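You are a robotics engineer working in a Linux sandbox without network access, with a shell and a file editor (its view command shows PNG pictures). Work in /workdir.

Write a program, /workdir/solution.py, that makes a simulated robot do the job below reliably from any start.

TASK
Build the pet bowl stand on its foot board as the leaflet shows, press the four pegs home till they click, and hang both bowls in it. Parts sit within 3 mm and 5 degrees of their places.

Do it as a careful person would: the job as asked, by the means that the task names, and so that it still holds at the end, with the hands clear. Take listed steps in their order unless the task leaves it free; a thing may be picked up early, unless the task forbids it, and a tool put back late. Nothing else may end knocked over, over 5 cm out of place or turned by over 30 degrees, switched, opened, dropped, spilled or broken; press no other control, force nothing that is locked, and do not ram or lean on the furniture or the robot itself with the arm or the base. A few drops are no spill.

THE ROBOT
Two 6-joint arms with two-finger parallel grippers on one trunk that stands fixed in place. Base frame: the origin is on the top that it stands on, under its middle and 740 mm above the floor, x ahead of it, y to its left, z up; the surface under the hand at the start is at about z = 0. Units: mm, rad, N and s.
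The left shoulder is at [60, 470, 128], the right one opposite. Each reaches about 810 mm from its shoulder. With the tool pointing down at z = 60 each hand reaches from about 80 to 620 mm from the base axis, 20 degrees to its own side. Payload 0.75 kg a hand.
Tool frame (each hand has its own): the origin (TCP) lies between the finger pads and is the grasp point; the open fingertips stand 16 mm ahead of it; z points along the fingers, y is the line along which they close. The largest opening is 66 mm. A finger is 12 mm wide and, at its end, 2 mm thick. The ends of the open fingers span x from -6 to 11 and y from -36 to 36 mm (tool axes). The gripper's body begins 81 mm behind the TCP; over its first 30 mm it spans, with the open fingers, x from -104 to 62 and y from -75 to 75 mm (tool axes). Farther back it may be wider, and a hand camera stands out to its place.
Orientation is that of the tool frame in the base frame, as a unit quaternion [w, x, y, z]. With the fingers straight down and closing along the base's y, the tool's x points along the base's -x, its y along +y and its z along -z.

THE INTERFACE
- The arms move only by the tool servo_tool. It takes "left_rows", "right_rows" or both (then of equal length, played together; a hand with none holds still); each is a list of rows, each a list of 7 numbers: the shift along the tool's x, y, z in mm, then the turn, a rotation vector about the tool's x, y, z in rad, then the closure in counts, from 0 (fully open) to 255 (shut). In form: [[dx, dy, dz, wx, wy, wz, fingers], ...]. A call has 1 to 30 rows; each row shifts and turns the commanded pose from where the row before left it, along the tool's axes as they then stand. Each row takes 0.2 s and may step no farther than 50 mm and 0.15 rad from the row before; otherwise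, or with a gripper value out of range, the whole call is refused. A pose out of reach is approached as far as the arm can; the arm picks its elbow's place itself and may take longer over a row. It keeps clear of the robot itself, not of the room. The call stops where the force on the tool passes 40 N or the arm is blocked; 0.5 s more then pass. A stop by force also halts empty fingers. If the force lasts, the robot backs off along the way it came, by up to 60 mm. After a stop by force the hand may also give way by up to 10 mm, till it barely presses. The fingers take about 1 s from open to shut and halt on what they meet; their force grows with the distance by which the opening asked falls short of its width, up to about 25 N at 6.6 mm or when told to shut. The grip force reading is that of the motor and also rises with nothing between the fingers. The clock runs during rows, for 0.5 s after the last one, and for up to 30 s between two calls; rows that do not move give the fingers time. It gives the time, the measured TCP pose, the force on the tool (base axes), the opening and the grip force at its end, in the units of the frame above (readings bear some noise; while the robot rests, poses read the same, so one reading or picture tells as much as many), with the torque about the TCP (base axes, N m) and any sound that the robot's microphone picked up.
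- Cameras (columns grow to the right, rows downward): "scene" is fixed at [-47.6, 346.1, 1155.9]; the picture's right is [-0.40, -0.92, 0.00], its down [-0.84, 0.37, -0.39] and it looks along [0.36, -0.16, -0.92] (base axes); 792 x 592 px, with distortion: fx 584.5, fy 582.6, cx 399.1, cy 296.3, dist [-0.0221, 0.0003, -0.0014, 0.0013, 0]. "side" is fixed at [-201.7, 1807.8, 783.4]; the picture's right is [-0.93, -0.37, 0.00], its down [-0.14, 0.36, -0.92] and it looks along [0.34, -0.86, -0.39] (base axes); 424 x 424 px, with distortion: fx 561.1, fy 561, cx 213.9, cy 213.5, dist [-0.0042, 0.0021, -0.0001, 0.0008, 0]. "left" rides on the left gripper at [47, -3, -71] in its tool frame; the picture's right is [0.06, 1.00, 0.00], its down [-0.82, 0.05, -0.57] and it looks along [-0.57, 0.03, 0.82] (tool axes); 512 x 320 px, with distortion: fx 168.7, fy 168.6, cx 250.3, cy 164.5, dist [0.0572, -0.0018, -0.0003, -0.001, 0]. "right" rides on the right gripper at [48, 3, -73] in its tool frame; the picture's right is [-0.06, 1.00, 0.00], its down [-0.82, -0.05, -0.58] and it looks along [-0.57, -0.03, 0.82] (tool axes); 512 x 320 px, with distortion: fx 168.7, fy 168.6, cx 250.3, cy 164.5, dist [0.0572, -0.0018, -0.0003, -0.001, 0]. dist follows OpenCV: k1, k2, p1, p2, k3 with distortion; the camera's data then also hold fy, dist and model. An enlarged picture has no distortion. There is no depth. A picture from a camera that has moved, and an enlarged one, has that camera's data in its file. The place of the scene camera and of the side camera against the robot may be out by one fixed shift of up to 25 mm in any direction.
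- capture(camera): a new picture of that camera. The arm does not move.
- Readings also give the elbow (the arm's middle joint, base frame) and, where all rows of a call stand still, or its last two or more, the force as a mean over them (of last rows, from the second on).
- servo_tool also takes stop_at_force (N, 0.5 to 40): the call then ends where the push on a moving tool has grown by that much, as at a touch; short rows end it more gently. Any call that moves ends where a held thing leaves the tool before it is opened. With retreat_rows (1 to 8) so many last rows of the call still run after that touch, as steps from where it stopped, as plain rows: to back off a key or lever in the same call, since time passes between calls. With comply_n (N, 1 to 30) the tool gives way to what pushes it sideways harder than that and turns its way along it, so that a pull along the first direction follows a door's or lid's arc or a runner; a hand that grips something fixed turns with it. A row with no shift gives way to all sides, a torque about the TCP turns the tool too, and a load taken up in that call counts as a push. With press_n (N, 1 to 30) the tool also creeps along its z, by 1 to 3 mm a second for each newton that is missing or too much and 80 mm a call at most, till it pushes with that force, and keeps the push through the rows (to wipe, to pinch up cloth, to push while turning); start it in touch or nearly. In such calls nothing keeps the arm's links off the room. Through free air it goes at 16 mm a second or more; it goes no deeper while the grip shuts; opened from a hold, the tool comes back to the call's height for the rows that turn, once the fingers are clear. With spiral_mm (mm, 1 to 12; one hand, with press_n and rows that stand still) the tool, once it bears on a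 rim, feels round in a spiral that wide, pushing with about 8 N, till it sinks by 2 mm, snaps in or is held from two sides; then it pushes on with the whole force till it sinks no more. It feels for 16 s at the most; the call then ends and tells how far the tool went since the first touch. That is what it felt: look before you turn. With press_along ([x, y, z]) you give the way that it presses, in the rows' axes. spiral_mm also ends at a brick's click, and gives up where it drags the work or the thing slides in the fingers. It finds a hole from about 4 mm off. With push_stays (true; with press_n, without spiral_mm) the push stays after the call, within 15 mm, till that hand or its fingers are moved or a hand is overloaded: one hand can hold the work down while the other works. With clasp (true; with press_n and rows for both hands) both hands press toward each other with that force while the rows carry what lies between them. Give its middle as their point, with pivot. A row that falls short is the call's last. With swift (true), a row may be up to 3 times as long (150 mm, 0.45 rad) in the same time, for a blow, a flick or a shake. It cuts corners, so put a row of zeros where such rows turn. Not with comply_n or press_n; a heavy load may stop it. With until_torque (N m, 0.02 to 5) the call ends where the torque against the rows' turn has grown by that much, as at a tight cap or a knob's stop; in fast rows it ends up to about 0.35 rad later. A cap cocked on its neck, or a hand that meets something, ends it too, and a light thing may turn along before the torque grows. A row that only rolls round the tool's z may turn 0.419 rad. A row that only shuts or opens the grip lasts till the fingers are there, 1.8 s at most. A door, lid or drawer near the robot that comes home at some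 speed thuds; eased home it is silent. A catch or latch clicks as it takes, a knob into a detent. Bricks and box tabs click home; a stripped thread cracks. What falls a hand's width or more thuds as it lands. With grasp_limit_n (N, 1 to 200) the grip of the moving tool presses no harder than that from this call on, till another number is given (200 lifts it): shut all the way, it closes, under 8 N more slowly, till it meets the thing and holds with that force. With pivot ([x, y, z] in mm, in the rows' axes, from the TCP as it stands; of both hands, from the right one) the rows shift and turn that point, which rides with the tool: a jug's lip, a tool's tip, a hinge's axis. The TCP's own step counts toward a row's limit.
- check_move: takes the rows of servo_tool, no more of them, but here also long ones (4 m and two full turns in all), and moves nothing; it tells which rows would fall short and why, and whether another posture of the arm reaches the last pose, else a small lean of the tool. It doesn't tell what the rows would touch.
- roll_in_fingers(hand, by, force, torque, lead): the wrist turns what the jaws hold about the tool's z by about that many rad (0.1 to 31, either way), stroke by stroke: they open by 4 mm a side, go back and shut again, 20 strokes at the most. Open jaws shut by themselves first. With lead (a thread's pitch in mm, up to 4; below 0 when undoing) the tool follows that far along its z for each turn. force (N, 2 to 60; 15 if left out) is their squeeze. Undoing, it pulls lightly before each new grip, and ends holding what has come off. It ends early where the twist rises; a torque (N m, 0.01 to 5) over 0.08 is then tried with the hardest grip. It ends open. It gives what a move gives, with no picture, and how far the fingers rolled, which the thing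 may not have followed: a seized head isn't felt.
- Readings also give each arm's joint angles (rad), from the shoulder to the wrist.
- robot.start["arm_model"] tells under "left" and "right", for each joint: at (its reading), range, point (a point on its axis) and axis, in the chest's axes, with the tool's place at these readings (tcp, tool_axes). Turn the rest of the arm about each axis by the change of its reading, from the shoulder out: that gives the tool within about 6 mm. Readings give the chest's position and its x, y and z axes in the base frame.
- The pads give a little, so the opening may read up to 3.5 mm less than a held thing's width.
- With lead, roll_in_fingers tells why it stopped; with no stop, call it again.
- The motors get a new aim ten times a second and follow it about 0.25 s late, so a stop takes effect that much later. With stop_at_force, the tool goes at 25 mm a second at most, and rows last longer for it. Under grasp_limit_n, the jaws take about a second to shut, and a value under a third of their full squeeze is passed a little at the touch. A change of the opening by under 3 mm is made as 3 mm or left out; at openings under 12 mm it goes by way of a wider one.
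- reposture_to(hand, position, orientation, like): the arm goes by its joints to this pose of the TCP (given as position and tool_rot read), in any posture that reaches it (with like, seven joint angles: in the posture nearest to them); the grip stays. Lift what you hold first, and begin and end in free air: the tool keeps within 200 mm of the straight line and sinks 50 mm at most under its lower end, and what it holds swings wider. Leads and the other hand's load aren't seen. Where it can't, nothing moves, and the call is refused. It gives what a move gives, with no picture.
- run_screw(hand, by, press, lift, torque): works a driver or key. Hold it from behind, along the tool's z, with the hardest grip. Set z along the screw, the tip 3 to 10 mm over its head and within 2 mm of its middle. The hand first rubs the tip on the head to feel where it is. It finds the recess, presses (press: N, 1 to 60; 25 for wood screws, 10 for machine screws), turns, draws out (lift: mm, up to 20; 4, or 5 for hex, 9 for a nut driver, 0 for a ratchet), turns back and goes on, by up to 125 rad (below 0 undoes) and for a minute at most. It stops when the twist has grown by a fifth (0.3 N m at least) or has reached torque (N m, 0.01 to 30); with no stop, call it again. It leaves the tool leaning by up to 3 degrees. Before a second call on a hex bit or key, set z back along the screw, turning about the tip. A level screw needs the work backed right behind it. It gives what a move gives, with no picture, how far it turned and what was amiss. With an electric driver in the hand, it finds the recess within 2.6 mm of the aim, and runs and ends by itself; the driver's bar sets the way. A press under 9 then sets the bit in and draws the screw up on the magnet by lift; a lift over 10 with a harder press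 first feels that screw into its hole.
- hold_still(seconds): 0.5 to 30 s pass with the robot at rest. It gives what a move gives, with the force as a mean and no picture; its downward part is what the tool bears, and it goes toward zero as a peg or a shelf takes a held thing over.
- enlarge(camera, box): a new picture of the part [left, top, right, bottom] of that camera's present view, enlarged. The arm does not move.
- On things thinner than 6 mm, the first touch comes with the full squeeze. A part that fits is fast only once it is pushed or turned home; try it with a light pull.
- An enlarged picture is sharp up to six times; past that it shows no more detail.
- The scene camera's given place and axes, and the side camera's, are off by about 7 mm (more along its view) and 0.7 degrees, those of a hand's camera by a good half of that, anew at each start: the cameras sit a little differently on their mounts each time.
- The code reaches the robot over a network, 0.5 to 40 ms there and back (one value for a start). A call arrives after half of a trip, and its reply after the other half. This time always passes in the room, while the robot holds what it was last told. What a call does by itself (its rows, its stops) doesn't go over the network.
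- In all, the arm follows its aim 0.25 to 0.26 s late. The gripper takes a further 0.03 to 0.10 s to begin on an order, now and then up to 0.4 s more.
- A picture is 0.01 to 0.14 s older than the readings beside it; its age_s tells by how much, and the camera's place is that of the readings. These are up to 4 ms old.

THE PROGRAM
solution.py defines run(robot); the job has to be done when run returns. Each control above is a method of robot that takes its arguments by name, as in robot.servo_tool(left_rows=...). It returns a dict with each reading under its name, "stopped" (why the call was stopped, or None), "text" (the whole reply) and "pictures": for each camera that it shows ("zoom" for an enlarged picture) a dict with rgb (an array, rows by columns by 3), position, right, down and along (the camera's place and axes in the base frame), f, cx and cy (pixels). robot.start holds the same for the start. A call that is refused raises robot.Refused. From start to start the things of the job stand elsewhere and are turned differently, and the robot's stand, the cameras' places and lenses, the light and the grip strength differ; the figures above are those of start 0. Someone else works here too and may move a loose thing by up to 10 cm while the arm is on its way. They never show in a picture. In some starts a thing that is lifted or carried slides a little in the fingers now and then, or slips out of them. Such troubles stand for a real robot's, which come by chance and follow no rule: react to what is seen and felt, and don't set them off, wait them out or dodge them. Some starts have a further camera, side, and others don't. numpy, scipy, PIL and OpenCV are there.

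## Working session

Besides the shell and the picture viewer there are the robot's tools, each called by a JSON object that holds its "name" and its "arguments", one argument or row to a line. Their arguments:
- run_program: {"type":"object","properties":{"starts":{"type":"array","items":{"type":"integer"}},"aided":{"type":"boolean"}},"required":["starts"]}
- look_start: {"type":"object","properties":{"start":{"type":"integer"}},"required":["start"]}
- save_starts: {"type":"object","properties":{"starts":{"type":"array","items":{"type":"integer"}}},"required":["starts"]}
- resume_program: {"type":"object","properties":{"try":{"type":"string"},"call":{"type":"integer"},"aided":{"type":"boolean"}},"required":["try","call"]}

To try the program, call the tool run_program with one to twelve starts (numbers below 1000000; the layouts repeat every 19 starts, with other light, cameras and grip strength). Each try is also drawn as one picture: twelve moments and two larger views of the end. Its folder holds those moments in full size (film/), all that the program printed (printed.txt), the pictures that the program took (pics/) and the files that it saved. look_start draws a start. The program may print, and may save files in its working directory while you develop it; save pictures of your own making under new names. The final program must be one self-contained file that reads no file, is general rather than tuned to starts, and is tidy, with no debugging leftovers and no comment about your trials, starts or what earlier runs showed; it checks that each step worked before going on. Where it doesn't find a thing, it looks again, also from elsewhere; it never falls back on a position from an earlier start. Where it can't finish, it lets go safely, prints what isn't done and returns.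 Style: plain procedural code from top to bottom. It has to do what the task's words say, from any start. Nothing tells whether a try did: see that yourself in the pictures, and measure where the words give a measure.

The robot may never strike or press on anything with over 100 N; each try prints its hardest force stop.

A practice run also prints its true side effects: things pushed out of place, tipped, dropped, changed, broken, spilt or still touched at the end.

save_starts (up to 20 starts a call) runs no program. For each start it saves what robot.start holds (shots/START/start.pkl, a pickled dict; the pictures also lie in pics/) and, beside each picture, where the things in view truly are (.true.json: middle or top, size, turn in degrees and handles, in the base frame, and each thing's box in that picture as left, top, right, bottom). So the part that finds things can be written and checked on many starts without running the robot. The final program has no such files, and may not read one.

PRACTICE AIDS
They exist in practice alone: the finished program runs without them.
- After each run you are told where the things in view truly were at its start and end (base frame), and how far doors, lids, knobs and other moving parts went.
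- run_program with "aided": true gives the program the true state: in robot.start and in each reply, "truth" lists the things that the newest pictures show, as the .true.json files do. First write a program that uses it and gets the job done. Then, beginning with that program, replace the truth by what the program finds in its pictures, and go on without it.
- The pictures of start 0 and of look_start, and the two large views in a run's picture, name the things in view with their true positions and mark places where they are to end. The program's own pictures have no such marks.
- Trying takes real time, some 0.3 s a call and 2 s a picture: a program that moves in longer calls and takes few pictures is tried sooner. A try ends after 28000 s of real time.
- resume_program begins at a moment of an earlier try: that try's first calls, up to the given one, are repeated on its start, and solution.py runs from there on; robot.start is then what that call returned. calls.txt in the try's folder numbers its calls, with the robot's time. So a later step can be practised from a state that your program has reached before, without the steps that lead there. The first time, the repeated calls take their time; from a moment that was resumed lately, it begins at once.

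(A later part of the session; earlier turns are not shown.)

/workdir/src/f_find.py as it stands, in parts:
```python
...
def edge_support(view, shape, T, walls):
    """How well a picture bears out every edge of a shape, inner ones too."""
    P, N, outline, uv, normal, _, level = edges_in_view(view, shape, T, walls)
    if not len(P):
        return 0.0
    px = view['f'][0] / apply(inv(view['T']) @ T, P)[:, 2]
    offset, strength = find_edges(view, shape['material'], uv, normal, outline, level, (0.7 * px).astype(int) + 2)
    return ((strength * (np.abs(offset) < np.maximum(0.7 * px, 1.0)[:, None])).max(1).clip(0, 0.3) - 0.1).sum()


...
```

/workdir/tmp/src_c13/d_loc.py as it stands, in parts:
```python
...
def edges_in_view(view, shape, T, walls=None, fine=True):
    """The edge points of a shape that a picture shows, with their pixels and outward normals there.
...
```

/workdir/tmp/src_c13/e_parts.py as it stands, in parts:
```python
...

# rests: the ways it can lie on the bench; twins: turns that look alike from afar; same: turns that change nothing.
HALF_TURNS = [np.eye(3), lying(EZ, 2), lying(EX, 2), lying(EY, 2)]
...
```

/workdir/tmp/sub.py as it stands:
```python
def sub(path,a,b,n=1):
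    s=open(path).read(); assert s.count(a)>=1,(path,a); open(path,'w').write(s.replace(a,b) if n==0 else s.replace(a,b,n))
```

```bash
cd /workdir && grep -n "'same'\|same=" src/[a-w]_*.py | cut -c1-160; cat > tmp/e.py <<'E'
from sub import sub
sub('src/f_find.py', "    P, N, outline, uv, normal, _, level = edges_in_view(view, shape, T, walls)\n    if not len(P):\n        return 0.0", "    P, _, outline, uv, normal, _, level = edges_in_view(view, shape, T, walls)\n    if not len(P):\n        return 0.0")
s=open('src/a_kin.py').read()
if not s.startswith('"""'):
    open('src/a_kin.py','w').write('''"""Builds the pet bowl stand: legs, long rails, end rails, cross rail, top, pegs and bowls, in the leaflet's order.

The parts are found by fitting their edges in the pictures, and the same fits correct the arms' readings. Each part is
picked, turned by a handover or a regrasp if need be, lined up under the cameras, put in, checked and pressed home.
"""
'''+s)
E
PYTHONPATH=tmp python3 tmp/e.py; grep -n "functools" src/[a-w]_*.py | head; tmp/lg.sh 044_start268 0 99999 'seat|trouble|not in' | head -30
```

```text
src/a_kin.py:6:import functools
src/j_plan.py:282:    spots = functools.cache(lambda: free_spots(name, room))
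src/j_plan.py:284:    @functools.cache
src/j_plan.py:291:    @functools.cache
src/j_plan.py:295:    @functools.cache
 10 14 enter . board . . -> board 
 10 14 enter . holder . . -> holder 
 10 14 enter . long rail . . -> long rail 1 
 11 14 enter . long rail . . -> long rail 2 
 12 14 enter . end rail . . -> end rail 1 
 12 14 enter . cross rail . . -> cross rail 
 12 14 enter . top . . -> top 
 12 14 enter . leg . . -> leg 1 
 13 14 enter . leg . . -> leg 2 
 14 14 enter . leg . . -> leg 3 
 15 14 enter . leg . . -> leg 4 
 16 14 enter . end rail . . -> end rail 2 
 16 14 enter . bowl . . -> bowl 1 
 16 14 enter . bowl . . -> bowl 2 
 16 14 enter . peg . . -> peg 1 
 16 14 enter . peg . . -> peg 2 
 16 14 enter . peg . . -> peg 3 
 16 14 enter . peg . . -> peg 4 
 16 14 survey . -> . cpu 6.1
 53 80 STEP pick right leg 4 58 [(right, 19), (left, 7)] 1.0 cpu 2
 63 92 STEP pass right [(right, 68), (left, 7)] 1.0 cpu 1
 67 100 close_in left leg 4 . 54 -> lies otherwise 
 67 100 pass_on . -> lies otherwise cpu 0.7
 67 100 STEP pass right [(right, 68), (left, 34)] 1.4 cpu 1
 80 116 STEP place left 4 57.0 [(left, 68)] 0.0 cpu 0
 98 132 lined 0.0 tilt 0 [[0.7 0.5 20.3]] [-0.1 0.6 1.3]
 99 133 dip 8.0 [[1.2 0.0 14.6]] [-0.7 1.4 1. ] F [-1.2, 3.8, 0.4]
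100 135 dip 2.3 [[1.6 -0.0 12.5]] [-0.8 1.6 1. ] F [-3.2, 4.5, -0.3]
102 135 out [0] 0 [[0.3 -0.3 12.4]] [-0.8 2.3 1.2]
105 137 out [0] 0 [[1.8 -0.0 4.2]] [-0.2 -0.7 0.2]
```

```bash
cd /workdir && ls runs | tail -14; ls runs/044_start268 | head; cat tmp/lg.sh
```

```text
043_start264
043_start265
044_start266
044_start267
044_start268
044_start269
044_start270
044_start271
044_start274
044_start277
044_start278
044_start279
044_start282
044_start283
calls.pkl
calls.txt
ck_1037.pkl
ck_1048.pkl
ck_1057.pkl
ck_1066.pkl
ck_1121.pkl
ck_1131.pkl
ck_117.pkl
ck_1174.pkl
#!/bin/bash
# tmp/lg.sh run [from to [more]]
awk -v a=${2:-0} -v b=${3:-99999} '$1>=a && $1<=b' runs/$1/dbg.txt | grep -E "STEP|REPLY|dip|bear|feel|turned|lined| out |letgo|inspect|press|-> [a-z]|NO PLAN|LOST|Error|survey|${4:-XXX}" | sed -e "s/np.float64//; s/'//g; s/  */ /g" | cut -c1-150
```

```bash
cd /workdir && cat > tmp/e.py <<'E'
from sub import sub
sub('src/e_parts.py', "# rests: the ways it can lie on the bench; twins: turns that look alike from afar; same: turns that change nothing.", "# rests: the ways it can lie on the bench; twins: turns that look alike from afar.")
E
PYTHONPATH=tmp python3 tmp/e.py; ./build.sh; cp solution.py tmp/final_1.py; tmp/lg.sh 044_start268 1080 99999 | grep -v ' enter ' | cut -c1-170 | tail -50
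```

```text
1082 1192 lined 0 tilt 42 [[0.2 0.0 34.6]] [ 0.2 -0.3 -0.3]
1083 1193 dip 9.1 [[0.5 -0.5 24.7]] [ 0.5 -1.1 -0.3] F [-0.5, 1.5, 2.2]
1085 1193 out [0] 0 [[-0.4 -0.5 25.0]] [ 0.4 -0.2 -0.3]
1088 1195 out [0] 0 [[-1.4 -0.1 18.5]] [0.1 0.7 0.1]
1091 1196 out [0] 0 [[-0.4 0.5 14.3]] [-0.6 -0.8 0.1]
1094 1198 out [0] 0 [[-1.2 0.6 12.6]] [ 0.3 -0. -0.1]
1097 1200 out [0] 0 [[-1.3 0.5 12.4]] [-0. 0.5 0.1]
1100 1201 out [0] 0 [[-0.9 0.3 12.0]] [-0. 0.2 0.4]
1103 1203 out [0] 0 [[-1.3 0.1 11.9]] [-0.3 0. 0.4]
1103 1203 letgo [[-1.3 0.1 11.9]] [-0.3 0. 0.4] F [-0.2, 0.4, 9.0]
1109 1207 inspect True [[-0.4 0.4 11.8]] [-0.3 -0.1 -0. ] sd [0.5 0.3 0.3 0.6 1.3 2. ]
1117 1221 dip 4.0 [[-0.5 0.3 12.0]] [ 0.1 -0.3 -0.1] F [-1.5, -3.7, 6.0]
1118 1222 bear 10 None short [ 1.8 -1. -0.7] tilt 0 F [1.4, 2.4, 17.8]
1119 1222 REPLY servo_tool [heard: snap]
1119 1224 bear 17 None short [ 1.6 -0.2 2.5] tilt 0 F [2.1, 6.9, 24.3]
1121 1228 pressed right
1121 1228 STEP pick right bowl 2 37 [(right, 5)] -0.1 cpu 1
1131 1239 STEP place right 15 26.0 [(right, 10)] -0.8 cpu 1
1153 1261 lined -0.0 tilt 32 [[0.6 -0.4 32.6] [1.1 0.1 32.0] [0.6 0.7 30.4] [0.1 0.1 31.0]] [ 0.5 -1.1 -0.5]
1154 1262 dip 3.5 [[1.9 -1.2 33.3] [2.3 -0.7 32.5] [1.9 -0.3 30.9] [1.4 -0.7 31.7]] [ 0.4 -1.2 -0.5] F [-3.5, -5.0, -2.4]
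1154 1262 letgo [[1.9 -1.2 33.3] [2.3 -0.7 32.5] [1.9 -0.3 30.9] [1.4 -0.7 31.7]] [ 0.4 -1.2 -0.5] F [-3.5, -5.0, -2.4]
1160 1267 inspect True [[-14.5 2.5 0.8] [-12.8 2.3 15.6] [-11.5 2.2 27.2] [-13.2 2.3 12.4]] [ 1.5 12.9 -0. ] sd [0.3 0.2 0.2 0.2 0.2 1.8]
1164 1271 inspect True [[-14.3 2.5 1.2] [-12.7 2.3 15.8] [-11.4 2.1 27.3] [-13.0 2.3 12.6]] [ 1.6 12.8 0. ] sd [0.5 0.3 0.3 0.2 0.2 1.8]
1164 1271 make_sure right bowl 2 15 -> not in its seat cpu 1.3
1164 1271 place . -> not in its seat cpu 2.6
1174 1287 survey -> . cpu 1.0
1174 1287 STEP pick right bowl 2 37 [(right, 0)] -0.5 cpu 1
1187 1309 STEP place right 16 25.8 [(right, 10)] -0.7 cpu 0
1209 1328 lined -0.0 tilt 30 [[0.3 -1.4 30.4] [0.7 -0.9 29.9] [0.3 -0.5 29.8] [-0.2 -0.9 30.3]] [-0.2 -0.3 -0.4]
1210 1329 dip 3.0 [[0.8 -0.7 28.1] [1.3 -0.2 28.2] [0.8 0.3 27.8] [0.3 -0.2 27.7]] [ 0.3 -0.2 -0.5] F [-2.3, -5.9, -0.7]
1210 1329 letgo [[0.8 -0.7 28.1] [1.3 -0.2 28.2] [0.8 0.3 27.8] [0.3 -0.2 27.7]] [ 0.3 -0.2 -0.5] F [-2.3, -5.9, -0.7]
1216 1334 inspect True [[1.2 -1.6 0.3] [1.2 -1.6 0.1] [1.2 -1.6 0.2] [1.2 -1.6 0.4]] [-0.1 -0. -0. ] sd [0.2 0.2 0.3 0.2 0.2 1.8]
1232 1354 centre right bowl 2 16 -> left cpu 0.9
1234 1354 inspect True [[-0.7 -0.4 -0.5] [-0.7 -0.4 -0.9] [-0.7 -0.3 -0.1] [-0.7 -0.4 0.3]] [-0.6 0.2 -0. ] sd [0.3 0.3 0.4 0.4 0.4 1.8]
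1234 1354 STEP pick right bowl 1 37 [(right, 5)] 0.4 cpu 0
1245 1369 STEP place right 15 25.8 [(right, 10)] -0.2 cpu 0
1260 1382 lined -0.0 tilt 31 [[-0.0 -0.8 29.0] [0.4 -0.3 30.1] [-0.0 0.1 30.3] [-0.5 -0.3 29.2]] [ 0.5 0.6 -0.4]
1261 1384 dip 2.1 [[1.3 -1.8 28.0] [1.7 -1.4 29.1] [1.3 -0.9 29.0] [0.9 -1.3 27.8]] [ 0.6 0.5 -0.4] F [-4.7, -6.4, -1.8]
1261 1384 letgo [[1.3 -1.8 28.0] [1.7 -1.4 29.1] [1.3 -0.9 29.0] [0.9 -1.3 27.8]] [ 0.6 0.5 -0.4] F [-4.7, -6.4, -1.8]
1267 1388 inspect True [[-0.5 0.3 -0.1] [-0.5 0.3 -0.2] [-0.5 0.4 -0.1] [-0.6 0.3 -0.0]] [-0.1 0. -0. ] sd [0.3 0.2 0.3 0.2 0.2 1.8]
```

```bash
cd /workdir && tmp/lg.sh 044_start271 | grep -v ' enter ' | grep -n -B14 -A8 'not in its seat' | cut -c1-190 | tail -60
```

```text
219-1062 1150 out [0] 0 [[-0.6 -1.1 10.6]] [-0.2 0.1 -0.4]
220-1062 1150 letgo [[-0.6 -1.1 10.6]] [-0.2 0.1 -0.4] F [-2.9, 2.5, 13.7]
221-1068 1155 inspect True [[-0.7 -0.6 10.8]] [-0.4 0.9 -0.2] sd [0.6 0.5 0.4 0.7 0.9 2. ]
222-1076 1164 dip 4.0 [[-0.7 -0.5 10.8]] [-0.4 0.8 -0. ] F [-0.8, 1.0, 6.6]
223-1077 1164 REPLY servo_tool [heard: snap]
224-1077 1166 bear 10 None short [-0.3 0.1 0.3] tilt 0 F [-0.2, -3.0, 18.4]
225-1079 1170 pressed left
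226-1079 1170 STEP pick right bowl 1 37 [(right, 0)] -0.1 cpu 1
227-1090 1184 STEP place right 15 25.8 [(right, 10)] -0.7 cpu 0
228-1109 1200 lined -0.0 tilt 29 [[0.2 -0.6 29.1] [0.7 -0.1 29.1] [0.2 0.3 29.7] [-0.2 -0.1 29.7]] [-0.3 0.3 -0.4]
229-1110 1202 dip 2.2 [[-0.5 -1.0 27.1] [0.0 -0.5 27.4] [-0.5 0.0 28.2] [-1.0 -0.5 27.9]] [-0.2 0.5 -0.5] F [-1.0, -2.9, 0.1]
230-1110 1202 letgo [[-0.5 -1.0 27.1] [0.0 -0.5 27.4] [-0.5 0.0 28.2] [-1.0 -0.5 27.9]] [-0.2 0.5 -0.5] F [-1.0, -2.9, 0.1]
231-1116 1206 inspect True [[-1.8 11.8 9.0] [-1.6 10.9 20.6] [-1.8 11.6 12.4] [-2.0 12.6 0.7]] [ 9.7 1.6 -0.1] sd [0.3 0.2 0.3 0.2 0.2 1.8]
232-1120 1209 inspect True [[-1.5 11.7 9.3] [-1.1 10.8 21.0] [-1.4 11.8 12.2] [-1.7 12.6 0.5]] [10. 1.4 -0.2] sd [1. 0.9 0.3 0.2 0.2 1.8]
233:1120 1209 make_sure right bowl 1 15 -> not in its seat cpu 1.4
234:1120 1209 place . -> not in its seat cpu 2.7
235-1132 1224 survey -> . cpu 1.9
236-1132 1224 STEP pick left bowl 1 27 [(left, 5)] 0.1 cpu 2
237-1148 1251 STEP place left 15 35.4 [(left, 10)] -0.8 cpu 0
238-1160 1260 lined -0.0 tilt 35 [[0.1 0.1 30.4] [-0.1 -0.0 30.0] [0.1 -0.2 29.4] [0.2 -0.0 29.9]] [ 0. -0.5 0.1]
239-1161 1262 dip 2.6 [[0.8 -0.3 25.6] [0.8 -0.3 24.6] [0.9 -0.4 23.8] [0.9 -0.3 24.7]] [-0.1 -0.9 0.1] F [-1.0, -1.7, 2.0]
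240-1161 1262 letgo [[0.8 -0.3 25.6] [0.8 -0.3 24.6] [0.9 -0.4 23.8] [0.9 -0.3 24.7]] [-0.1 -0.9 0.1] F [-1.0, -1.7, 2.0]
241-1167 1266 inspect True [[1.8 -2.0 0.4] [1.9 -1.9 0.3] [1.8 -1.8 -0.3] [1.7 -1.9 -0.1]] [ 0.2 -0.3 -0.1] sd [0.3 0.2 0.2 0.2 0.2 1.8]
242-1187 1288 centre left bowl 1 15 -> left cpu 0.9
```

{"name": "run_program", "arguments": {
  "starts": [285,286,287,288,289,290,291,292,293,294,295,296],
  "aided": false
}}

```text
start 285: the program ran to its end; ended at 1218 s after 1183 calls; force stops 0; side effects: none; picture: runs/045_start285/film.png
truly, at the start (base frame, mm): foot board middle [242.0, 259.0, 12.0], turned 8.0 degrees; stand leg middle [148.0, -167.0, 15.0], turned -148.0 degrees; stand leg middle [264.0, -237.0, 15.0], turned 175.0 degrees; stand leg middle [366.0, -225.0, 15.0], turned 175.0 degrees; stand leg middle [451.0, -144.0, 15.0], turned -173.0 degrees; long rail middle [468.0, 215.0, 14.0], turned -88.0 degrees; end rail middle [192.0, 694.0, 14.0], turned -135.0 degrees; long rail middle [505.0, 205.0, 14.0], turned -90.0 degrees; end rail middle [616.0, 666.0, 14.0], turned -11.0 degrees; narrow cross rail middle [574.0, -297.0, 10.0], turned -122.0 degrees; two-hole stand top middle [334.0, 531.0, 7.0], turned 4.0 degrees; steel pet bowl middle [285.0, -64.0, 20.0], turned 17.0 degrees; steel pet bowl middle [557.0, -112.0, 20.0], turned -99.0 degrees; dark peg middle [626.0, 483.0, 7.0], turned 62.0 degrees; dark peg middle [351.0, 69.0, 7.0], turned 24.0 degrees; dark peg middle [489.0, 5.0, 7.0], turned -50.0 degrees
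truly, at the end (base frame, mm): foot board middle [242.0, 259.0, 12.0], turned 8.0 degrees; stand leg middle [394.0, 213.0, 60.0], turned 98.0 degrees; stand leg middle [377.0, 344.0, 60.0], turned -172.0 degrees; stand leg middle [107.0, 175.0, 61.0], turned 8.0 degrees; long rail middle [233.0, 325.0, 100.0], turned -172.0 degrees; end rail middle [386.0, 278.0, 100.0], turned 98.0 degrees; long rail middle [250.0, 194.0, 100.0], turned 8.0 degrees; end rail middle [98.0, 240.0, 100.0], turned -83.0 degrees; narrow cross rail middle [242.0, 259.0, 104.0], turned -82.0 degrees; two-hole stand top middle [242.0, 259.0, 121.0], turned 8.0 degrees; steel pet bowl middle [173.0, 248.0, 111.0], turned 100.0 degrees; steel pet bowl middle [312.0, 268.0, 111.0], turned 30.0 degrees; dark peg middle [89.0, 305.0, 119.0], turned 132.0 degrees; dark peg middle [377.0, 344.0, 119.0], turned -117.0 degrees; dark peg middle [107.0, 175.0, 120.0], turned -159.0 degrees; dark peg middle [394.0, 213.0, 119.0], turned -155.0 degrees
The stand is built and both bowls hang in it.

start 286: the program ran to its end; ended at 1080 s after 1032 calls; force stops 0; side effects: none; picture: runs/045_start286/film.png
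truly, at the start (base frame, mm): foot board middle [204.0, -27.0, 12.0], turned 96.0 degrees; stand leg middle [295.0, -280.0, 15.0], turned -171.0 degrees; stand leg middle [297.0, -448.0, 15.0], turned 168.0 degrees; stand leg middle [367.0, -396.0, 15.0], turned -177.0 degrees; stand leg middle [430.0, -364.0, 15.0], turned -172.0 degrees; long rail middle [459.0, -28.0, 14.0], turned -93.0 degrees; end rail middle [171.0, 365.0, 14.0], turned -106.0 degrees; long rail middle [416.0, -5.0, 14.0], turned -87.0 degrees; end rail middle [397.0, 425.0, 14.0], turned 0.0 degrees; narrow cross rail middle [580.0, -448.0, 10.0], turned -178.0 degrees; two-hole stand top middle [395.0, 300.0, 7.0], turned 0.0 degrees; steel pet bowl middle [124.0, -301.0, 20.0], turned -8.0 degrees; steel pet bowl middle [527.0, -297.0, 20.0], turned -90.0 degrees; dark peg middle [517.0, 123.0, 25.0], turned -75.0 degrees; dark peg middle [614.0, 285.0, 7.0], turned -11.0 degrees; dark peg middle [343.0, 17.0, 7.0], turned 112.0 degrees
truly, at the end (base frame, mm): foot board middle [204.0, -27.0, 12.0], turned 96.0 degrees; stand leg middle [286.0, -164.0, 60.0], turned 96.0 degrees; stand leg middle [122.0, 110.0, 60.0], turned -84.0 degrees; stand leg middle [154.0, -179.0, 60.0], turned 6.0 degrees; stand leg middle [254.0, 124.0, 60.0], turned -174.0 degrees; long rail middle [270.0, -20.0, 100.0], turned 96.0 degrees; end rail middle [220.0, -171.0, 100.0], turned -174.0 degrees; long rail middle [138.0, -34.0, 100.0], turned -84.0 degrees; end rail middle [188.0, 117.0, 100.0], turned -174.0 degrees; narrow cross rail middle [203.0, -27.0, 104.0], turned -174.0 degrees; two-hole stand top middle [204.0, -27.0, 121.0], turned 96.0 degrees; steel pet bowl middle [195.0, 43.0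, 111.0], turned 91.0 degrees; steel pet bowl middle [212.0, -96.0, 111.0], turned -130.0 degrees; dark peg middle [254.0, 124.0, 119.0], turned 49.0 degrees; dark peg middle [122.0, 110.0, 119.0], turned 7.0 degrees; dark peg middle [286.0, -164.0, 120.0], turned -103.0 degrees
The stand is built and both bowls hang in it.

start 287: the program ran to its end; ended at 1413 s after 1368 calls; force stops 0; side effects: none; picture: runs/045_start287/film.png
truly, at the start (base frame, mm): foot board middle [287.0, 66.0, 12.0], turned -92.0 degrees; stand leg middle [242.0, -405.0, 15.0], turned -176.0 degrees; stand leg middle [303.0, -394.0, 15.0], turned -165.0 degrees; stand leg middle [374.0, -398.0, 15.0], turned -167.0 degrees; stand leg middle [478.0, -368.0, 15.0], turned -148.0 degrees; long rail middle [424.0, 18.0, 14.0], turned -84.0 degrees; end rail middle [285.0, 549.0, 14.0], turned -119.0 degrees; long rail middle [505.0, 55.0, 14.0], turned -90.0 degrees; end rail middle [123.0, 313.0, 14.0], turned -55.0 degrees; narrow cross rail middle [584.0, -297.0, 10.0], turned -52.0 degrees; two-hole stand top middle [379.0, 383.0, 7.0], turned 2.0 degrees; steel pet bowl middle [268.0, -216.0, 20.0], turned -98.0 degrees; steel pet bowl middle [437.0, -222.0, 20.0], turned -91.0 degrees; dark peg middle [421.0, 230.0, 7.0], turned 74.0 degrees; dark peg middle [490.0, 229.0, 7.0], turned 96.0 degrees; dark peg middle [540.0, 222.0, 7.0], turned -167.0 degrees
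truly, at the end (base frame, mm): foot board middle [287.0, 66.0, 12.0], turned -92.0 degrees; stand leg middle [349.0, -81.0, 60.0], turned 88.0 degrees; stand leg middle [358.0, 209.0, 60.0], turned 178.0 degrees; stand leg middle [217.0, -77.0, 60.0], turned -2.0 degrees; stand leg middle [226.0, 213.0, 60.0], turned -92.0 degrees; long rail middle [221.0, 68.0, 100.0], turned -92.0 degrees; end rail middle [292.0, 211.0, 100.0], turned 178.0 degrees; long rail middle [353.0, 64.0, 100.0], turned 88.0 degrees; end rail middle [283.0, -79.0, 100.0], turned -2.0 degrees; narrow cross rail middle [288.0, 66.0, 104.0], turned -2.0 degrees; two-hole stand top middle [287.0, 66.0, 121.0], turned 88.0 degrees; steel pet bowl middle [288.0, 135.0, 111.0], turned -131.0 degrees; steel pet bowl middle [285.0, -4.0, 111.0], turned -77.0 degrees; dark peg middle [226.0, 213.0, 119.0], turned -159.0 degrees; dark peg middle [349.0, -81.0, 119.0], turned 136.0 degrees; dark peg middle [358.0, 209.0, 119.0], turned -145.0 degrees
The stand is built and both bowls hang in it.

start 288: the program ran to its end; ended at 1455 s after 1384 calls; force stops 0; side effects: none; picture: runs/045_start288/film.png
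truly, at the start (base frame, mm): foot board middle [343.0, 19.0, 12.0], turned -89.0 degrees; stand leg middle [229.0, -383.0, 15.0], turned -176.0 degrees; stand leg middle [320.0, -448.0, 15.0], turned -170.0 degrees; stand leg middle [371.0, -455.0, 15.0], turned -172.0 degrees; stand leg middle [429.0, -414.0, 15.0], turned -171.0 degrees; long rail middle [456.0, -114.0, 14.0], turned -89.0 degrees; end rail middle [429.0, 470.0, 14.0], turned 158.0 degrees; long rail middle [496.0, 2.0, 14.0], turned -91.0 degrees; end rail middle [558.0, 459.0, 14.0], turned -118.0 degrees; narrow cross rail middle [522.0, -346.0, 10.0], turned 49.0 degrees; two-hole stand top middle [395.0, 300.0, 7.0], turned 0.0 degrees; steel pet bowl middle [99.0, -173.0, 20.0], turned -169.0 degrees; steel pet bowl middle [348.0, -250.0, 20.0], turned -10.0 degrees; dark peg middle [602.0, 331.0, 7.0], turned -6.0 degrees; dark peg middle [576.0, -245.0, 7.0], turned 17.0 degrees; dark peg middle [542.0, -162.0, 7.0], turned -102.0 degrees
truly, at the end (base frame, mm): foot board middle [343.0, 19.0, 12.0], turned -89.0 degrees; stand leg middle [275.0, 163.0, 60.0], turned -89.0 degrees; stand leg middle [412.0, -125.0, 60.0], turned 91.0 degrees; stand leg middle [279.0, -127.0, 60.0], turned 1.0 degrees; stand leg middle [407.0, 165.0, 60.0], turned -179.0 degrees; long rail middle [409.0, 20.0, 100.0], turned 91.0 degrees; end rail middle [345.0, -126.0, 100.0], turned 1.0 degrees; long rail middle [277.0, 18.0, 100.0], turned -89.0 degrees; end rail middle [341.0, 164.0, 100.0], turned -179.0 degrees; narrow cross rail middle [343.0, 19.0, 104.0], turned 1.0 degrees; two-hole stand top middle [343.0, 18.0, 121.0], turned 91.0 degrees; steel pet bowl middle [345.0, -52.0, 111.0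], turned -132.0 degrees; steel pet bowl middle [342.0, 89.0, 111.0], turned -94.0 degrees; dark peg middle [407.0, 165.0, 119.0], turned 57.0 degrees; dark peg middle [279.0, -127.0, 119.0], turned -17.0 degrees; dark peg middle [275.0, 163.0, 119.0], turned -89.0 degrees
The stand is built and both bowls hang in it.

start 289: the program ran to its end; ended at 1372 s after 1257 calls; force stops 0; side effects: none; picture: runs/045_start289/film.png
truly, at the start (base frame, mm): foot board middle [283.0, -15.0, 12.0], turned 91.0 degrees; stand leg middle [210.0, -451.0, 15.0], turned 179.0 degrees; stand leg middle [302.0, -460.0, 15.0], turned -168.0 degrees; stand leg middle [362.0, -436.0, 15.0], turned -159.0 degrees; stand leg middle [447.0, -461.0, 15.0], turned -136.0 degrees; long rail middle [434.0, -14.0, 14.0], turned -80.0 degrees; end rail middle [265.0, 493.0, 14.0], turned -93.0 degrees; long rail middle [501.0, 19.0, 14.0], turned -87.0 degrees; end rail middle [490.0, 487.0, 14.0], turned 158.0 degrees; narrow cross rail middle [625.0, -447.0, 10.0], turned 0.0 degrees; two-hole stand top middle [397.0, 295.0, 7.0], turned -2.0 degrees; steel pet bowl middle [274.0, -275.0, 20.0], turned -92.0 degrees; steel pet bowl middle [455.0, -271.0, 20.0], turned -95.0 degrees; dark peg middle [555.0, 165.0, 7.0], turned 16.0 degrees; dark peg middle [440.0, -178.0, 7.0], turned 133.0 degrees; dark peg middle [579.0, -319.0, 7.0], turned -42.0 degrees
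truly, at the end (base frame, mm): foot board middle [283.0, -13.0, 12.0], turned 91.0 degrees; stand leg middle [352.0, -157.0, 61.0], turned 91.0 degrees; stand leg middle [220.0, -160.0, 61.0], turned 1.0 degrees; stand leg middle [213.0, 130.0, 61.0], turned -89.0 degrees; stand leg middle [345.0, 133.0, 61.0], turned -178.0 degrees; long rail middle [217.0, -15.0, 100.0], turned -89.0 degrees; end rail middle [279.0, 132.0, 100.0], turned -178.0 degrees; long rail middle [349.0, -12.0, 100.0], turned 91.0 degrees; end rail middle [286.0, -159.0, 100.0], turned -178.0 degrees; narrow cross rail middle [283.0, -14.0, 104.0], turned 1.0 degrees; two-hole stand top middle [283.0, -14.0, 121.0], turned 91.0 degrees; steel pet bowl middle [280.0, 57.0, 111.0], turned -138.0 degrees; steel pet bowl middle [284.0, -84.0, 111.0], turned -171.0 degrees; dark peg middle [213.0, 130.0, 120.0], turned 100.0 degrees; dark peg middle [345.0, 133.0, 119.0], turned -86.0 degrees; dark peg middle [352.0, -157.0, 119.0], turned -85.0 degrees
The stand is built and both bowls hang in it.

start 290: the program ran to its end; ended at 1397 s after 1303 calls; force stops 1, the hardest at 40 N; side effects: none; picture: runs/045_start290/film.png
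truly, at the start (base frame, mm): foot board middle [331.0, 104.0, 12.0], turned -88.0 degrees; stand leg middle [166.0, -271.0, 15.0], turned -156.0 degrees; stand leg middle [285.0, -354.0, 15.0], turned -145.0 degrees; stand leg middle [376.0, -321.0, 15.0], turned -172.0 degrees; stand leg middle [431.0, -333.0, 15.0], turned -177.0 degrees; long rail middle [455.0, 105.0, 14.0], turned -90.0 degrees; end rail middle [177.0, 212.0, 14.0], turned -86.0 degrees; long rail middle [500.0, 105.0, 14.0], turned -88.0 degrees; end rail middle [460.0, 596.0, 14.0], turned 6.0 degrees; narrow cross rail middle [638.0, -229.0, 10.0], turned 75.0 degrees; two-hole stand top middle [441.0, 423.0, 7.0], turned 0.0 degrees; steel pet bowl middle [283.0, -164.0, 20.0], turned -92.0 degrees; steel pet bowl middle [448.0, -174.0, 20.0], turned -93.0 degrees; dark peg middle [544.0, 183.0, 25.0], turned -87.0 degrees; dark peg middle [506.0, -67.0, 7.0], turned 94.0 degrees; dark peg middle [486.0, 283.0, 7.0], turned 41.0 degrees
truly, at the end (base frame, mm): foot board middle [331.0, 105.0, 12.0], turned -88.0 degrees; stand leg middle [393.0, 252.0, 61.0], turned -178.0 degrees; stand leg middle [261.0, 248.0, 61.0], turned -88.0 degrees; stand leg middle [270.0, -42.0, 61.0], turned 2.0 degrees; stand leg middle [402.0, -38.0, 61.0], turned 92.0 degrees; long rail middle [265.0, 103.0, 100.0], turned -88.0 degrees; end rail middle [336.0, -40.0, 100.0], turned 2.0 degrees; long rail middle [397.0, 107.0, 100.0], turned 92.0 degrees; end rail middle [327.0, 250.0, 100.0], turned 2.0 degrees; narrow cross rail middle [331.0, 105.0, 104.0], turned -178.0 degrees; two-hole stand top middle [332.0, 104.0, 121.0], turned -88.0 degrees; steel pet bowl middle [330.0, 176.0, 111.0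], turned -32.0 degrees; steel pet bowl middle [335.0, 34.0, 111.0], turned -152.0 degrees; dark peg middle [393.0, 252.0, 119.0], turned 35.0 degrees; dark peg middle [402.0, -38.0, 119.0], turned -154.0 degrees; dark peg middle [261.0, 248.0, 119.0], turned -157.0 degrees
The stand is built and both bowls hang in it.

start 291: the program ran to its end; ended at 1118 s after 1065 calls; force stops 0; side effects: none; picture: runs/045_start291/film.png
truly, at the start (base frame, mm): foot board middle [262.0, 124.0, 12.0], turned 93.0 degrees; stand leg middle [137.0, -301.0, 15.0], turned 179.0 degrees; stand leg middle [235.0, -297.0, 15.0], turned 157.0 degrees; stand leg middle [341.0, -330.0, 15.0], turned -155.0 degrees; stand leg middle [432.0, -332.0, 15.0], turned -148.0 degrees; long rail middle [431.0, 137.0, 14.0], turned -78.0 degrees; end rail middle [476.0, 543.0, 14.0], turned 6.0 degrees; long rail middle [511.0, 74.0, 14.0], turned -89.0 degrees; end rail middle [308.0, 602.0, 14.0], turned 10.0 degrees; narrow cross rail middle [632.0, -251.0, 10.0], turned 71.0 degrees; two-hole stand top middle [395.0, 400.0, 7.0], turned 0.0 degrees; steel pet bowl middle [214.0, -157.0, 20.0], turned -89.0 degrees; steel pet bowl middle [401.0, -177.0, 20.0], turned -89.0 degrees; dark peg middle [556.0, -108.0, 7.0], turned 39.0 degrees; dark peg middle [537.0, 287.0, 7.0], turned 51.0 degrees; dark peg middle [418.0, -57.0, 7.0], turned 70.0 degrees
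truly, at the end (base frame, mm): foot board middle [262.0, 124.0, 12.0], turned 93.0 degrees; stand leg middle [320.0, 273.0, 60.0], turned -177.0 degrees; stand leg middle [188.0, 265.0, 60.0], turned -87.0 degrees; stand leg middle [204.0, -24.0, 60.0], turned 3.0 degrees; stand leg middle [336.0, -17.0, 60.0], turned 93.0 degrees; long rail middle [196.0, 121.0, 100.0], turned -87.0 degrees; end rail middle [254.0, 269.0, 100.0], turned 3.0 degrees; long rail middle [328.0, 128.0, 100.0], turned 93.0 degrees; end rail middle [270.0, -21.0, 100.0], turned -177.0 degrees; narrow cross rail middle [262.0, 124.0, 104.0], turned -177.0 degrees; two-hole stand top middle [263.0, 125.0, 121.0], turned 93.0 degrees; steel pet bowl middle [259.0, 195.0, 111.0], turned -24.0 degrees; steel pet bowl middle [267.0, 55.0, 111.0], turned -118.0 degrees; dark peg middle [336.0, -17.0, 119.0], turned -82.0 degrees; dark peg middle [188.0, 265.0, 119.0], turned -135.0 degrees; dark peg middle [320.0, 273.0, 119.0], turned 48.0 degrees
The stand is built and both bowls hang in it.

start 292: the program ran to its end; ended at 1116 s after 1047 calls; force stops 0; side effects: none; picture: runs/045_start292/film.png
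truly, at the start (base frame, mm): foot board middle [158.0, 231.0, 12.0], turned 31.0 degrees; stand leg middle [134.0, -141.0, 15.0], turned 178.0 degrees; stand leg middle [217.0, -193.0, 15.0], turned -154.0 degrees; stand leg middle [303.0, -207.0, 15.0], turned 173.0 degrees; stand leg middle [389.0, -120.0, 15.0], turned 177.0 degrees; long rail middle [457.0, 207.0, 14.0], turned -98.0 degrees; end rail middle [268.0, 645.0, 14.0], turned 156.0 degrees; long rail middle [387.0, 153.0, 14.0], turned -88.0 degrees; end rail middle [422.0, 628.0, 14.0], turned -1.0 degrees; narrow cross rail middle [340.0, -330.0, 10.0], turned -27.0 degrees; two-hole stand top middle [360.0, 508.0, 7.0], turned -2.0 degrees; steel pet bowl middle [258.0, -30.0, 20.0], turned -99.0 degrees; steel pet bowl middle [499.0, -65.0, 20.0], turned -96.0 degrees; dark peg middle [392.0, 363.0, 7.0], turned 76.0 degrees; dark peg middle [535.0, 61.0, 7.0], turned -76.0 degrees; dark peg middle [561.0, 406.0, 7.0], turned 41.0 degrees
truly, at the end (base frame, mm): foot board middle [158.0, 231.0, 12.0], turned 31.0 degrees; stand leg middle [68.0, 99.0, 61.0], turned 31.0 degrees; stand leg middle [-1.0, 212.0, 61.0], turned -59.0 degrees; stand leg middle [316.0, 249.0, 61.0], turned 121.0 degrees; stand leg middle [248.0, 362.0, 61.0], turned -149.0 degrees; long rail middle [124.0, 287.0, 100.0], turned -149.0 degrees; end rail middle [33.0, 156.0, 100.0], turned 121.0 degrees; long rail middle [192.0, 174.0, 100.0], turned 31.0 degrees; end rail middle [282.0, 305.0, 100.0], turned -59.0 degrees; narrow cross rail middle [158.0, 230.0, 104.0], turned 121.0 degrees; two-hole stand top middle [157.0, 230.0, 121.0], turned -149.0 degrees; steel pet bowl middle [218.0, 264.0, 111.0],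 turned -64.0 degrees; steel pet bowl middle [97.0, 192.0, 111.0], turned -63.0 degrees; dark peg middle [316.0, 249.0, 119.0], turned -146.0 degrees; dark peg middle [68.0, 99.0, 119.0], turned 168.0 degrees; dark peg middle [-1.0, 212.0, 119.0], turned 115.0 degrees
The stand is built and both bowls hang in it.

start 293: the program ran to its end; ended at 1196 s after 1089 calls; force stops 0; side effects: none; picture: runs/045_start293/film.png
truly, at the start (base frame, mm): foot board middle [334.0, 217.0, 12.0], turned -87.0 degrees; stand leg middle [165.0, -91.0, 15.0], turned -151.0 degrees; stand leg middle [204.0, -242.0, 15.0], turned -136.0 degrees; stand leg middle [365.0, -243.0, 15.0], turned -147.0 degrees; stand leg middle [437.0, -210.0, 15.0], turned -169.0 degrees; long rail middle [139.0, 224.0, 14.0], turned -67.0 degrees; end rail middle [151.0, 637.0, 14.0], turned -6.0 degrees; long rail middle [505.0, 205.0, 14.0], turned -90.0 degrees; end rail middle [518.0, 703.0, 14.0], turned -26.0 degrees; narrow cross rail middle [567.0, -306.0, 10.0], turned 55.0 degrees; two-hole stand top middle [371.0, 513.0, 7.0], turned -3.0 degrees; steel pet bowl middle [369.0, -56.0, 20.0], turned -173.0 degrees; steel pet bowl middle [648.0, -114.0, 20.0], turned -74.0 degrees; dark peg middle [466.0, 116.0, 7.0], turned -2.0 degrees; dark peg middle [683.0, 479.0, 7.0], turned 18.0 degrees; dark peg middle [543.0, 26.0, 7.0], turned 15.0 degrees
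truly, at the end (base frame, mm): foot board middle [335.0, 217.0, 12.0], turned -87.0 degrees; stand leg middle [394.0, 364.0, 61.0], turned -177.0 degrees; stand leg middle [407.0, 75.0, 61.0], turned 93.0 degrees; stand leg middle [262.0, 359.0, 61.0], turned -87.0 degrees; stand leg middle [275.0, 69.0, 61.0], turned 2.0 degrees; long rail middle [269.0, 214.0, 100.0], turned -87.0 degrees; end rail middle [341.0, 72.0, 100.0], turned -177.0 degrees; long rail middle [401.0, 220.0, 100.0], turned 93.0 degrees; end rail middle [328.0, 361.0, 100.0], turned 3.0 degrees; narrow cross rail middle [335.0, 217.0, 104.0], turned 2.0 degrees; two-hole stand top middle [335.0, 217.0, 121.0], turned -87.0 degrees; steel pet bowl middle [338.0, 147.0, 111.0], turned -143.0 degrees; steel pet bowl middle [332.0, 287.0, 111.0], turned 90.0 degrees; dark peg middle [275.0, 69.0, 119.0], turned -151.0 degrees; dark peg middle [407.0, 75.0, 119.0], turned -166.0 degrees; dark peg middle [394.0, 364.0, 119.0], turned -132.0 degrees
The stand is built and both bowls hang in it.

start 294: the program ran to its end; ended at 1070 s after 1037 calls; force stops 0; side effects: none; picture: runs/045_start294/film.png
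truly, at the start (base frame, mm): foot board middle [169.0, 216.0, 12.0], turned 15.0 degrees; stand leg middle [177.0, -307.0, 15.0], turned -151.0 degrees; stand leg middle [263.0, -301.0, 15.0], turned -170.0 degrees; stand leg middle [312.0, -254.0, 15.0], turned -170.0 degrees; stand leg middle [369.0, -286.0, 15.0], turned -178.0 degrees; long rail middle [407.0, 188.0, 14.0], turned -89.0 degrees; end rail middle [402.0, 565.0, 14.0], turned -175.0 degrees; long rail middle [448.0, 189.0, 14.0], turned -89.0 degrees; end rail middle [382.0, 646.0, 14.0], turned 146.0 degrees; narrow cross rail middle [515.0, -256.0, 10.0], turned 162.0 degrees; two-hole stand top middle [350.0, 448.0, 7.0], turned -1.0 degrees; steel pet bowl middle [171.0, -85.0, 20.0], turned -111.0 degrees; steel pet bowl middle [410.0, -116.0, 20.0], turned -89.0 degrees; dark peg middle [500.0, 253.0, 25.0], turned -93.0 degrees; dark peg middle [498.0, 209.0, 25.0], turned -93.0 degrees; dark peg middle [380.0, -7.0, 7.0], turned 144.0 degrees
truly, at the end (base frame, mm): foot board middle [169.0, 216.0, 12.0], turned 15.0 degrees; stand leg middle [12.0, 243.0, 60.0], turned -75.0 degrees; stand leg middle [326.0, 189.0, 60.0], turned 105.0 degrees; stand leg middle [293.0, 316.0, 60.0], turned -165.0 degrees; stand leg middle [46.0, 115.0, 60.0], turned 15.0 degrees; long rail middle [186.0, 152.0, 100.0], turned 15.0 degrees; end rail middle [29.0, 179.0, 100.0], turned 105.0 degrees; long rail middle [153.0, 280.0, 100.0], turned -165.0 degrees; end rail middle [309.0, 253.0, 100.0], turned 105.0 degrees; narrow cross rail middle [169.0, 216.0, 104.0], turned -75.0 degrees; two-hole stand top middle [170.0, 215.0, 121.0], turned -165.0 degrees; steel pet bowl middle [238.0, 233.0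, 111.0], turned -8.0 degrees; steel pet bowl middle [101.0, 198.0, 111.0], turned -59.0 degrees; dark peg middle [46.0, 115.0, 120.0], turned -61.0 degrees; dark peg middle [326.0, 189.0, 119.0], turned 1.0 degrees; dark peg middle [12.0, 243.0, 119.0], turned 135.0 degrees
The stand is built and both bowls hang in it.

start 295: the program ran to its end; ended at 1311 s after 1219 calls; force stops 0; side effects: none; picture: runs/045_start295/film.png
truly, at the start (base frame, mm): foot board middle [318.0, 69.0, 12.0], turned -91.0 degrees; stand leg middle [256.0, -312.0, 15.0], turned -176.0 degrees; stand leg middle [318.0, -331.0, 15.0], turned -173.0 degrees; stand leg middle [370.0, -382.0, 15.0], turned -172.0 degrees; stand leg middle [380.0, -232.0, 15.0], turned -178.0 degrees; long rail middle [438.0, 102.0, 14.0], turned -87.0 degrees; end rail middle [350.0, 506.0, 14.0], turned -43.0 degrees; long rail middle [490.0, 47.0, 14.0], turned -89.0 degrees; end rail middle [521.0, 522.0, 14.0], turned -107.0 degrees; narrow cross rail middle [489.0, -206.0, 10.0], turned 60.0 degrees; two-hole stand top middle [346.0, 350.0, 7.0], turned -3.0 degrees; steel pet bowl middle [96.0, -171.0, 20.0], turned 163.0 degrees; steel pet bowl middle [624.0, -336.0, 20.0], turned 17.0 degrees; dark peg middle [538.0, 179.0, 7.0], turned -66.0 degrees; dark peg middle [559.0, 291.0, 7.0], turned -99.0 degrees; dark peg middle [525.0, 232.0, 7.0], turned 135.0 degrees
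truly, at the end (base frame, mm): foot board middle [315.0, 70.0, 12.0], turned -92.0 degrees; stand leg middle [375.0, -78.0, 61.0], turned 87.0 degrees; stand leg middle [387.0, 212.0, 61.0], turned 178.0 degrees; stand leg middle [255.0, 218.0, 61.0], turned -92.0 degrees; stand leg middle [243.0, -72.0, 61.0], turned -3.0 degrees; long rail middle [249.0, 73.0, 100.0], turned -92.0 degrees; end rail middle [309.0, -75.0, 100.0], turned -2.0 degrees; long rail middle [381.0, 67.0, 100.0], turned 88.0 degrees; end rail middle [321.0, 215.0, 100.0], turned 177.0 degrees; narrow cross rail middle [315.0, 70.0, 104.0], turned 177.0 degrees; two-hole stand top middle [315.0, 70.0, 121.0], turned -92.0 degrees; steel pet bowl middle [314.0, -1.0, 111.0], turned 147.0 degrees; steel pet bowl middle [318.0, 139.0, 111.0], turned 14.0 degrees; dark peg middle [243.0, -72.0, 119.0], turned 164.0 degrees; dark peg middle [255.0, 218.0, 119.0], turned -152.0 degrees; dark peg middle [387.0, 212.0, 119.0], turned 171.0 degrees
The stand is built and both bowls hang in it.

start 296: the program ran to its end; ended at 1106 s after 1083 calls; force stops 0; side effects: none; picture: runs/045_start296/film.png
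truly, at the start (base frame, mm): foot board middle [250.0, 32.0, 12.0], turned 174.0 degrees; stand leg middle [240.0, -459.0, 15.0], turned -157.0 degrees; stand leg middle [308.0, -452.0, 15.0], turned -161.0 degrees; stand leg middle [379.0, -444.0, 15.0], turned -174.0 degrees; stand leg middle [438.0, -458.0, 15.0], turned -172.0 degrees; long rail middle [456.0, 17.0, 14.0], turned -91.0 degrees; end rail middle [316.0, 434.0, 14.0], turned 173.0 degrees; long rail middle [501.0, 58.0, 14.0], turned -87.0 degrees; end rail middle [276.0, 513.0, 14.0], turned -16.0 degrees; narrow cross rail middle [564.0, -444.0, 10.0], turned -150.0 degrees; two-hole stand top middle [401.0, 297.0, 7.0], turned -1.0 degrees; steel pet bowl middle [194.0, -257.0, 20.0], turned 113.0 degrees; steel pet bowl middle [461.0, -270.0, 20.0], turned -85.0 degrees; dark peg middle [553.0, 77.0, 25.0], turned -89.0 degrees; dark peg middle [557.0, 165.0, 7.0], turned -3.0 degrees; dark peg middle [591.0, -258.0, 7.0], turned 127.0 degrees
truly, at the end (base frame, mm): foot board middle [250.0, 33.0, 12.0], turned 174.0 degrees; stand leg middle [99.0, -18.0, 60.0], turned -5.0 degrees; stand leg middle [388.0, -47.0, 60.0], turned 84.0 degrees; stand leg middle [401.0, 85.0, 60.0], turned 174.0 degrees; stand leg middle [112.0, 113.0, 60.0], turned -96.0 degrees; long rail middle [244.0, -33.0, 100.0], turned -6.0 degrees; end rail middle [105.0, 47.0, 100.0], turned -96.0 degrees; long rail middle [256.0, 99.0, 100.0], turned 174.0 degrees; end rail middle [395.0, 19.0, 100.0], turned 84.0 degrees; narrow cross rail middle [250.0, 33.0, 104.0], turned -95.0 degrees; two-hole stand top middle [250.0, 33.0, 121.0], turned -6.0 degrees; steel pet bowl middle [180.0, 39.0, 111.0], turned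 78.0 degrees; steel pet bowl middle [321.0, 27.0, 111.0], turned -137.0 degrees; dark peg middle [401.0, 85.0, 119.0], turned -35.0 degrees; dark peg middle [99.0, -18.0, 119.0], turned 22.0 degrees; dark peg middle [112.0, 113.0, 119.0], turned -23.0 degrees
The stand is built and both bowls hang in it.
```

```bash
cd /workdir && ls runs/045_start285 runs/045_start285/film; cat > tmp/meas.py <<'E'
import re,sys,numpy as np
ends={
285:"242 259 12 8|L 394 213 60 98;L 377 344 60 -172;L 107 175 61 8;R 233 325 100 -172;E 386 278 100 98;R 250 194 100 8;E 98 240 100 -83;C 242 259 104 -82;T 242 259 121 8;B 173 248 111 0;B 312 268 111 0;P 89 305 119 0;P 377 344 119 0;P 107 175 120 0;P 394 213 119 0",
286:"204 -27 12 96|L 286 -164 60 96;L 122 110 60 -84;L 154 -179 60 6;L 254 124 60 -174;R 270 -20 100 96;E 220 -171 100 -174;R 138 -34 100 -84;E 188 117 100 -174;C 203 -27 104 -174;T 204 -27 121 96;B 195 43 111 0;B 212 -96 111 0",
287:"287 66 12 -92|C 288 66 104 -2;T 287 66 121 88;B 288 135 111 0;B 285 -4 111 0",
288:"343 19 12 -89|C 343 19 104 1;T 343 18 121 91;B 345 -52 111 0;B 342 89 111 0",
289:"283 -13 12 91|C 283 -14 104 1;T 283 -14 121 91;B 280 57 111 0;B 284 -84 111 0",
290:"331 105 12 -88|C 331 105 104 -178;T 332 104 121 -88;B 330 176 111 0;B 335 34 111 0",
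291:"262 124 12 93|C 262 124 104 -177;T 263 125 121 93;B 259 195 111 0;B 267 55 111 0",
292:"158 231 12 31|C 158 230 104 121;T 157 230 121 -149;B 218 264 111 0;B 97 192 111 0",
293:"335 217 12 -87|C 335 217 104 2;T 335 217 121 -87;B 338 147 111 0;B 332 287 111 0",
294:"169 216 12 15|C 169 216 104 -75;T 170 215 121 -165;B 238 233 111 0;B 101 198 111 0",
295:"315 70 12 -92|C 315 70 104 177;T 315 70 121 -92;B 314 -1 111 0;B 318 139 111 0",
296:"250 33 12 174|C 250 33 104 -95;T 250 33 121 -6;B 180 39 111 0;B 321 27 111 0"}
seat={'L':(145,66),'P':(145,66),'R':(0,66),'E':(145,0),'C':(0,0),'T':(0,0),'B':(70,0)}
for k,s in ends.items():
    b,rest=s.split('|'); x,y,z,a=map(float,b.split()); a=np.radians(a); R=np.array([[np.cos(a),np.sin(a)],[-np.sin(a),np.cos(a)]])
    out=[]; top=None
    for it in rest.split(';'):
        n,*v=it.split(); p=R@(np.array(v[:2],float)-[x,y])
        if n=='T': top=p
        e=np.linalg.norm(np.abs(p)-seat[n]); 
        out.append('%s %.1f'%(n,e)+(' (top %.1f)'%np.linalg.norm(np.abs(p-top)-seat[n]) if n=='B' else ''))
    print(k,', '.join(out))
E
python3 tmp/meas.py; for k in 285 286 287 288 289 290 291 292 293 294 295 296; do echo $k $(grep -c -i 'snap' runs/045_start$k/calls.txt); done; head -5 runs/045_start285/calls.txt | cut -c1-200
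```

```text
runs/045_start285:
calls.txt
film
film.png
pics
printed.txt
solution.py

runs/045_start285/film:
00_0s.png
01_40s.png
02_90s.png
03_134s.png
04_192s.png
05_273s.png
06_430s.png
07_591s.png
08_730s.png
09_859s.png
10_1058s.png
11_1218s.png
285 L 1.1, L 0.8, L 1.6, R 0.7, E 1.2, R 1.2, E 1.2, C 0.0, T 0.0, B 1.3 (top 1.3), B 1.0 (top 1.0), P 0.9, P 0.8, P 1.6, P 1.1
286 L 1.2, L 1.2, L 1.0, L 0.5, R 0.4, E 0.9, R 0.4, E 0.9, C 1.0, T 0.0, B 1.7 (top 1.7), B 0.9 (top 0.9)
287 C 1.0, T 0.0, B 1.7 (top 1.7), B 0.4 (top 0.4)
288 C 0.0, T 1.0, B 1.3 (top 0.8), B 0.2 (top 1.0)
289 C 1.0, T 1.0, B 1.8 (top 2.0), B 1.0 (top 0.2)
290 C 0.0, T 1.4, B 1.8 (top 2.1), B 1.9 (top 0.6)
291 C 0.0, T 1.4, B 1.3 (top 0.3), B 1.6 (top 0.3)
292 C 1.0, T 1.4, B 3.1 (top 2.3), B 3.1 (top 1.9)
293 C 0.0, T 0.0, B 0.7 (top 0.7), B 0.7 (top 0.7)
294 C 0.0, T 1.4, B 1.8 (top 0.4), B 0.4 (top 1.8)
295 C 0.0, T 0.0, B 1.8 (top 1.8), B 1.1 (top 1.1)
296 C 0.0, T 0.0, B 1.4 (top 1.4), B 1.9 (top 1.9)
285 0
286 0
287 0
288 0
289 0
290 0
291 0
292 0
293 0
294 0
295 0
296 0
1 0.8 s reposture_to
2 6.3 s servo_tool
3 7.0 s reposture_to
4 13.6 s servo_tool
5 14.5 s servo_tool
```

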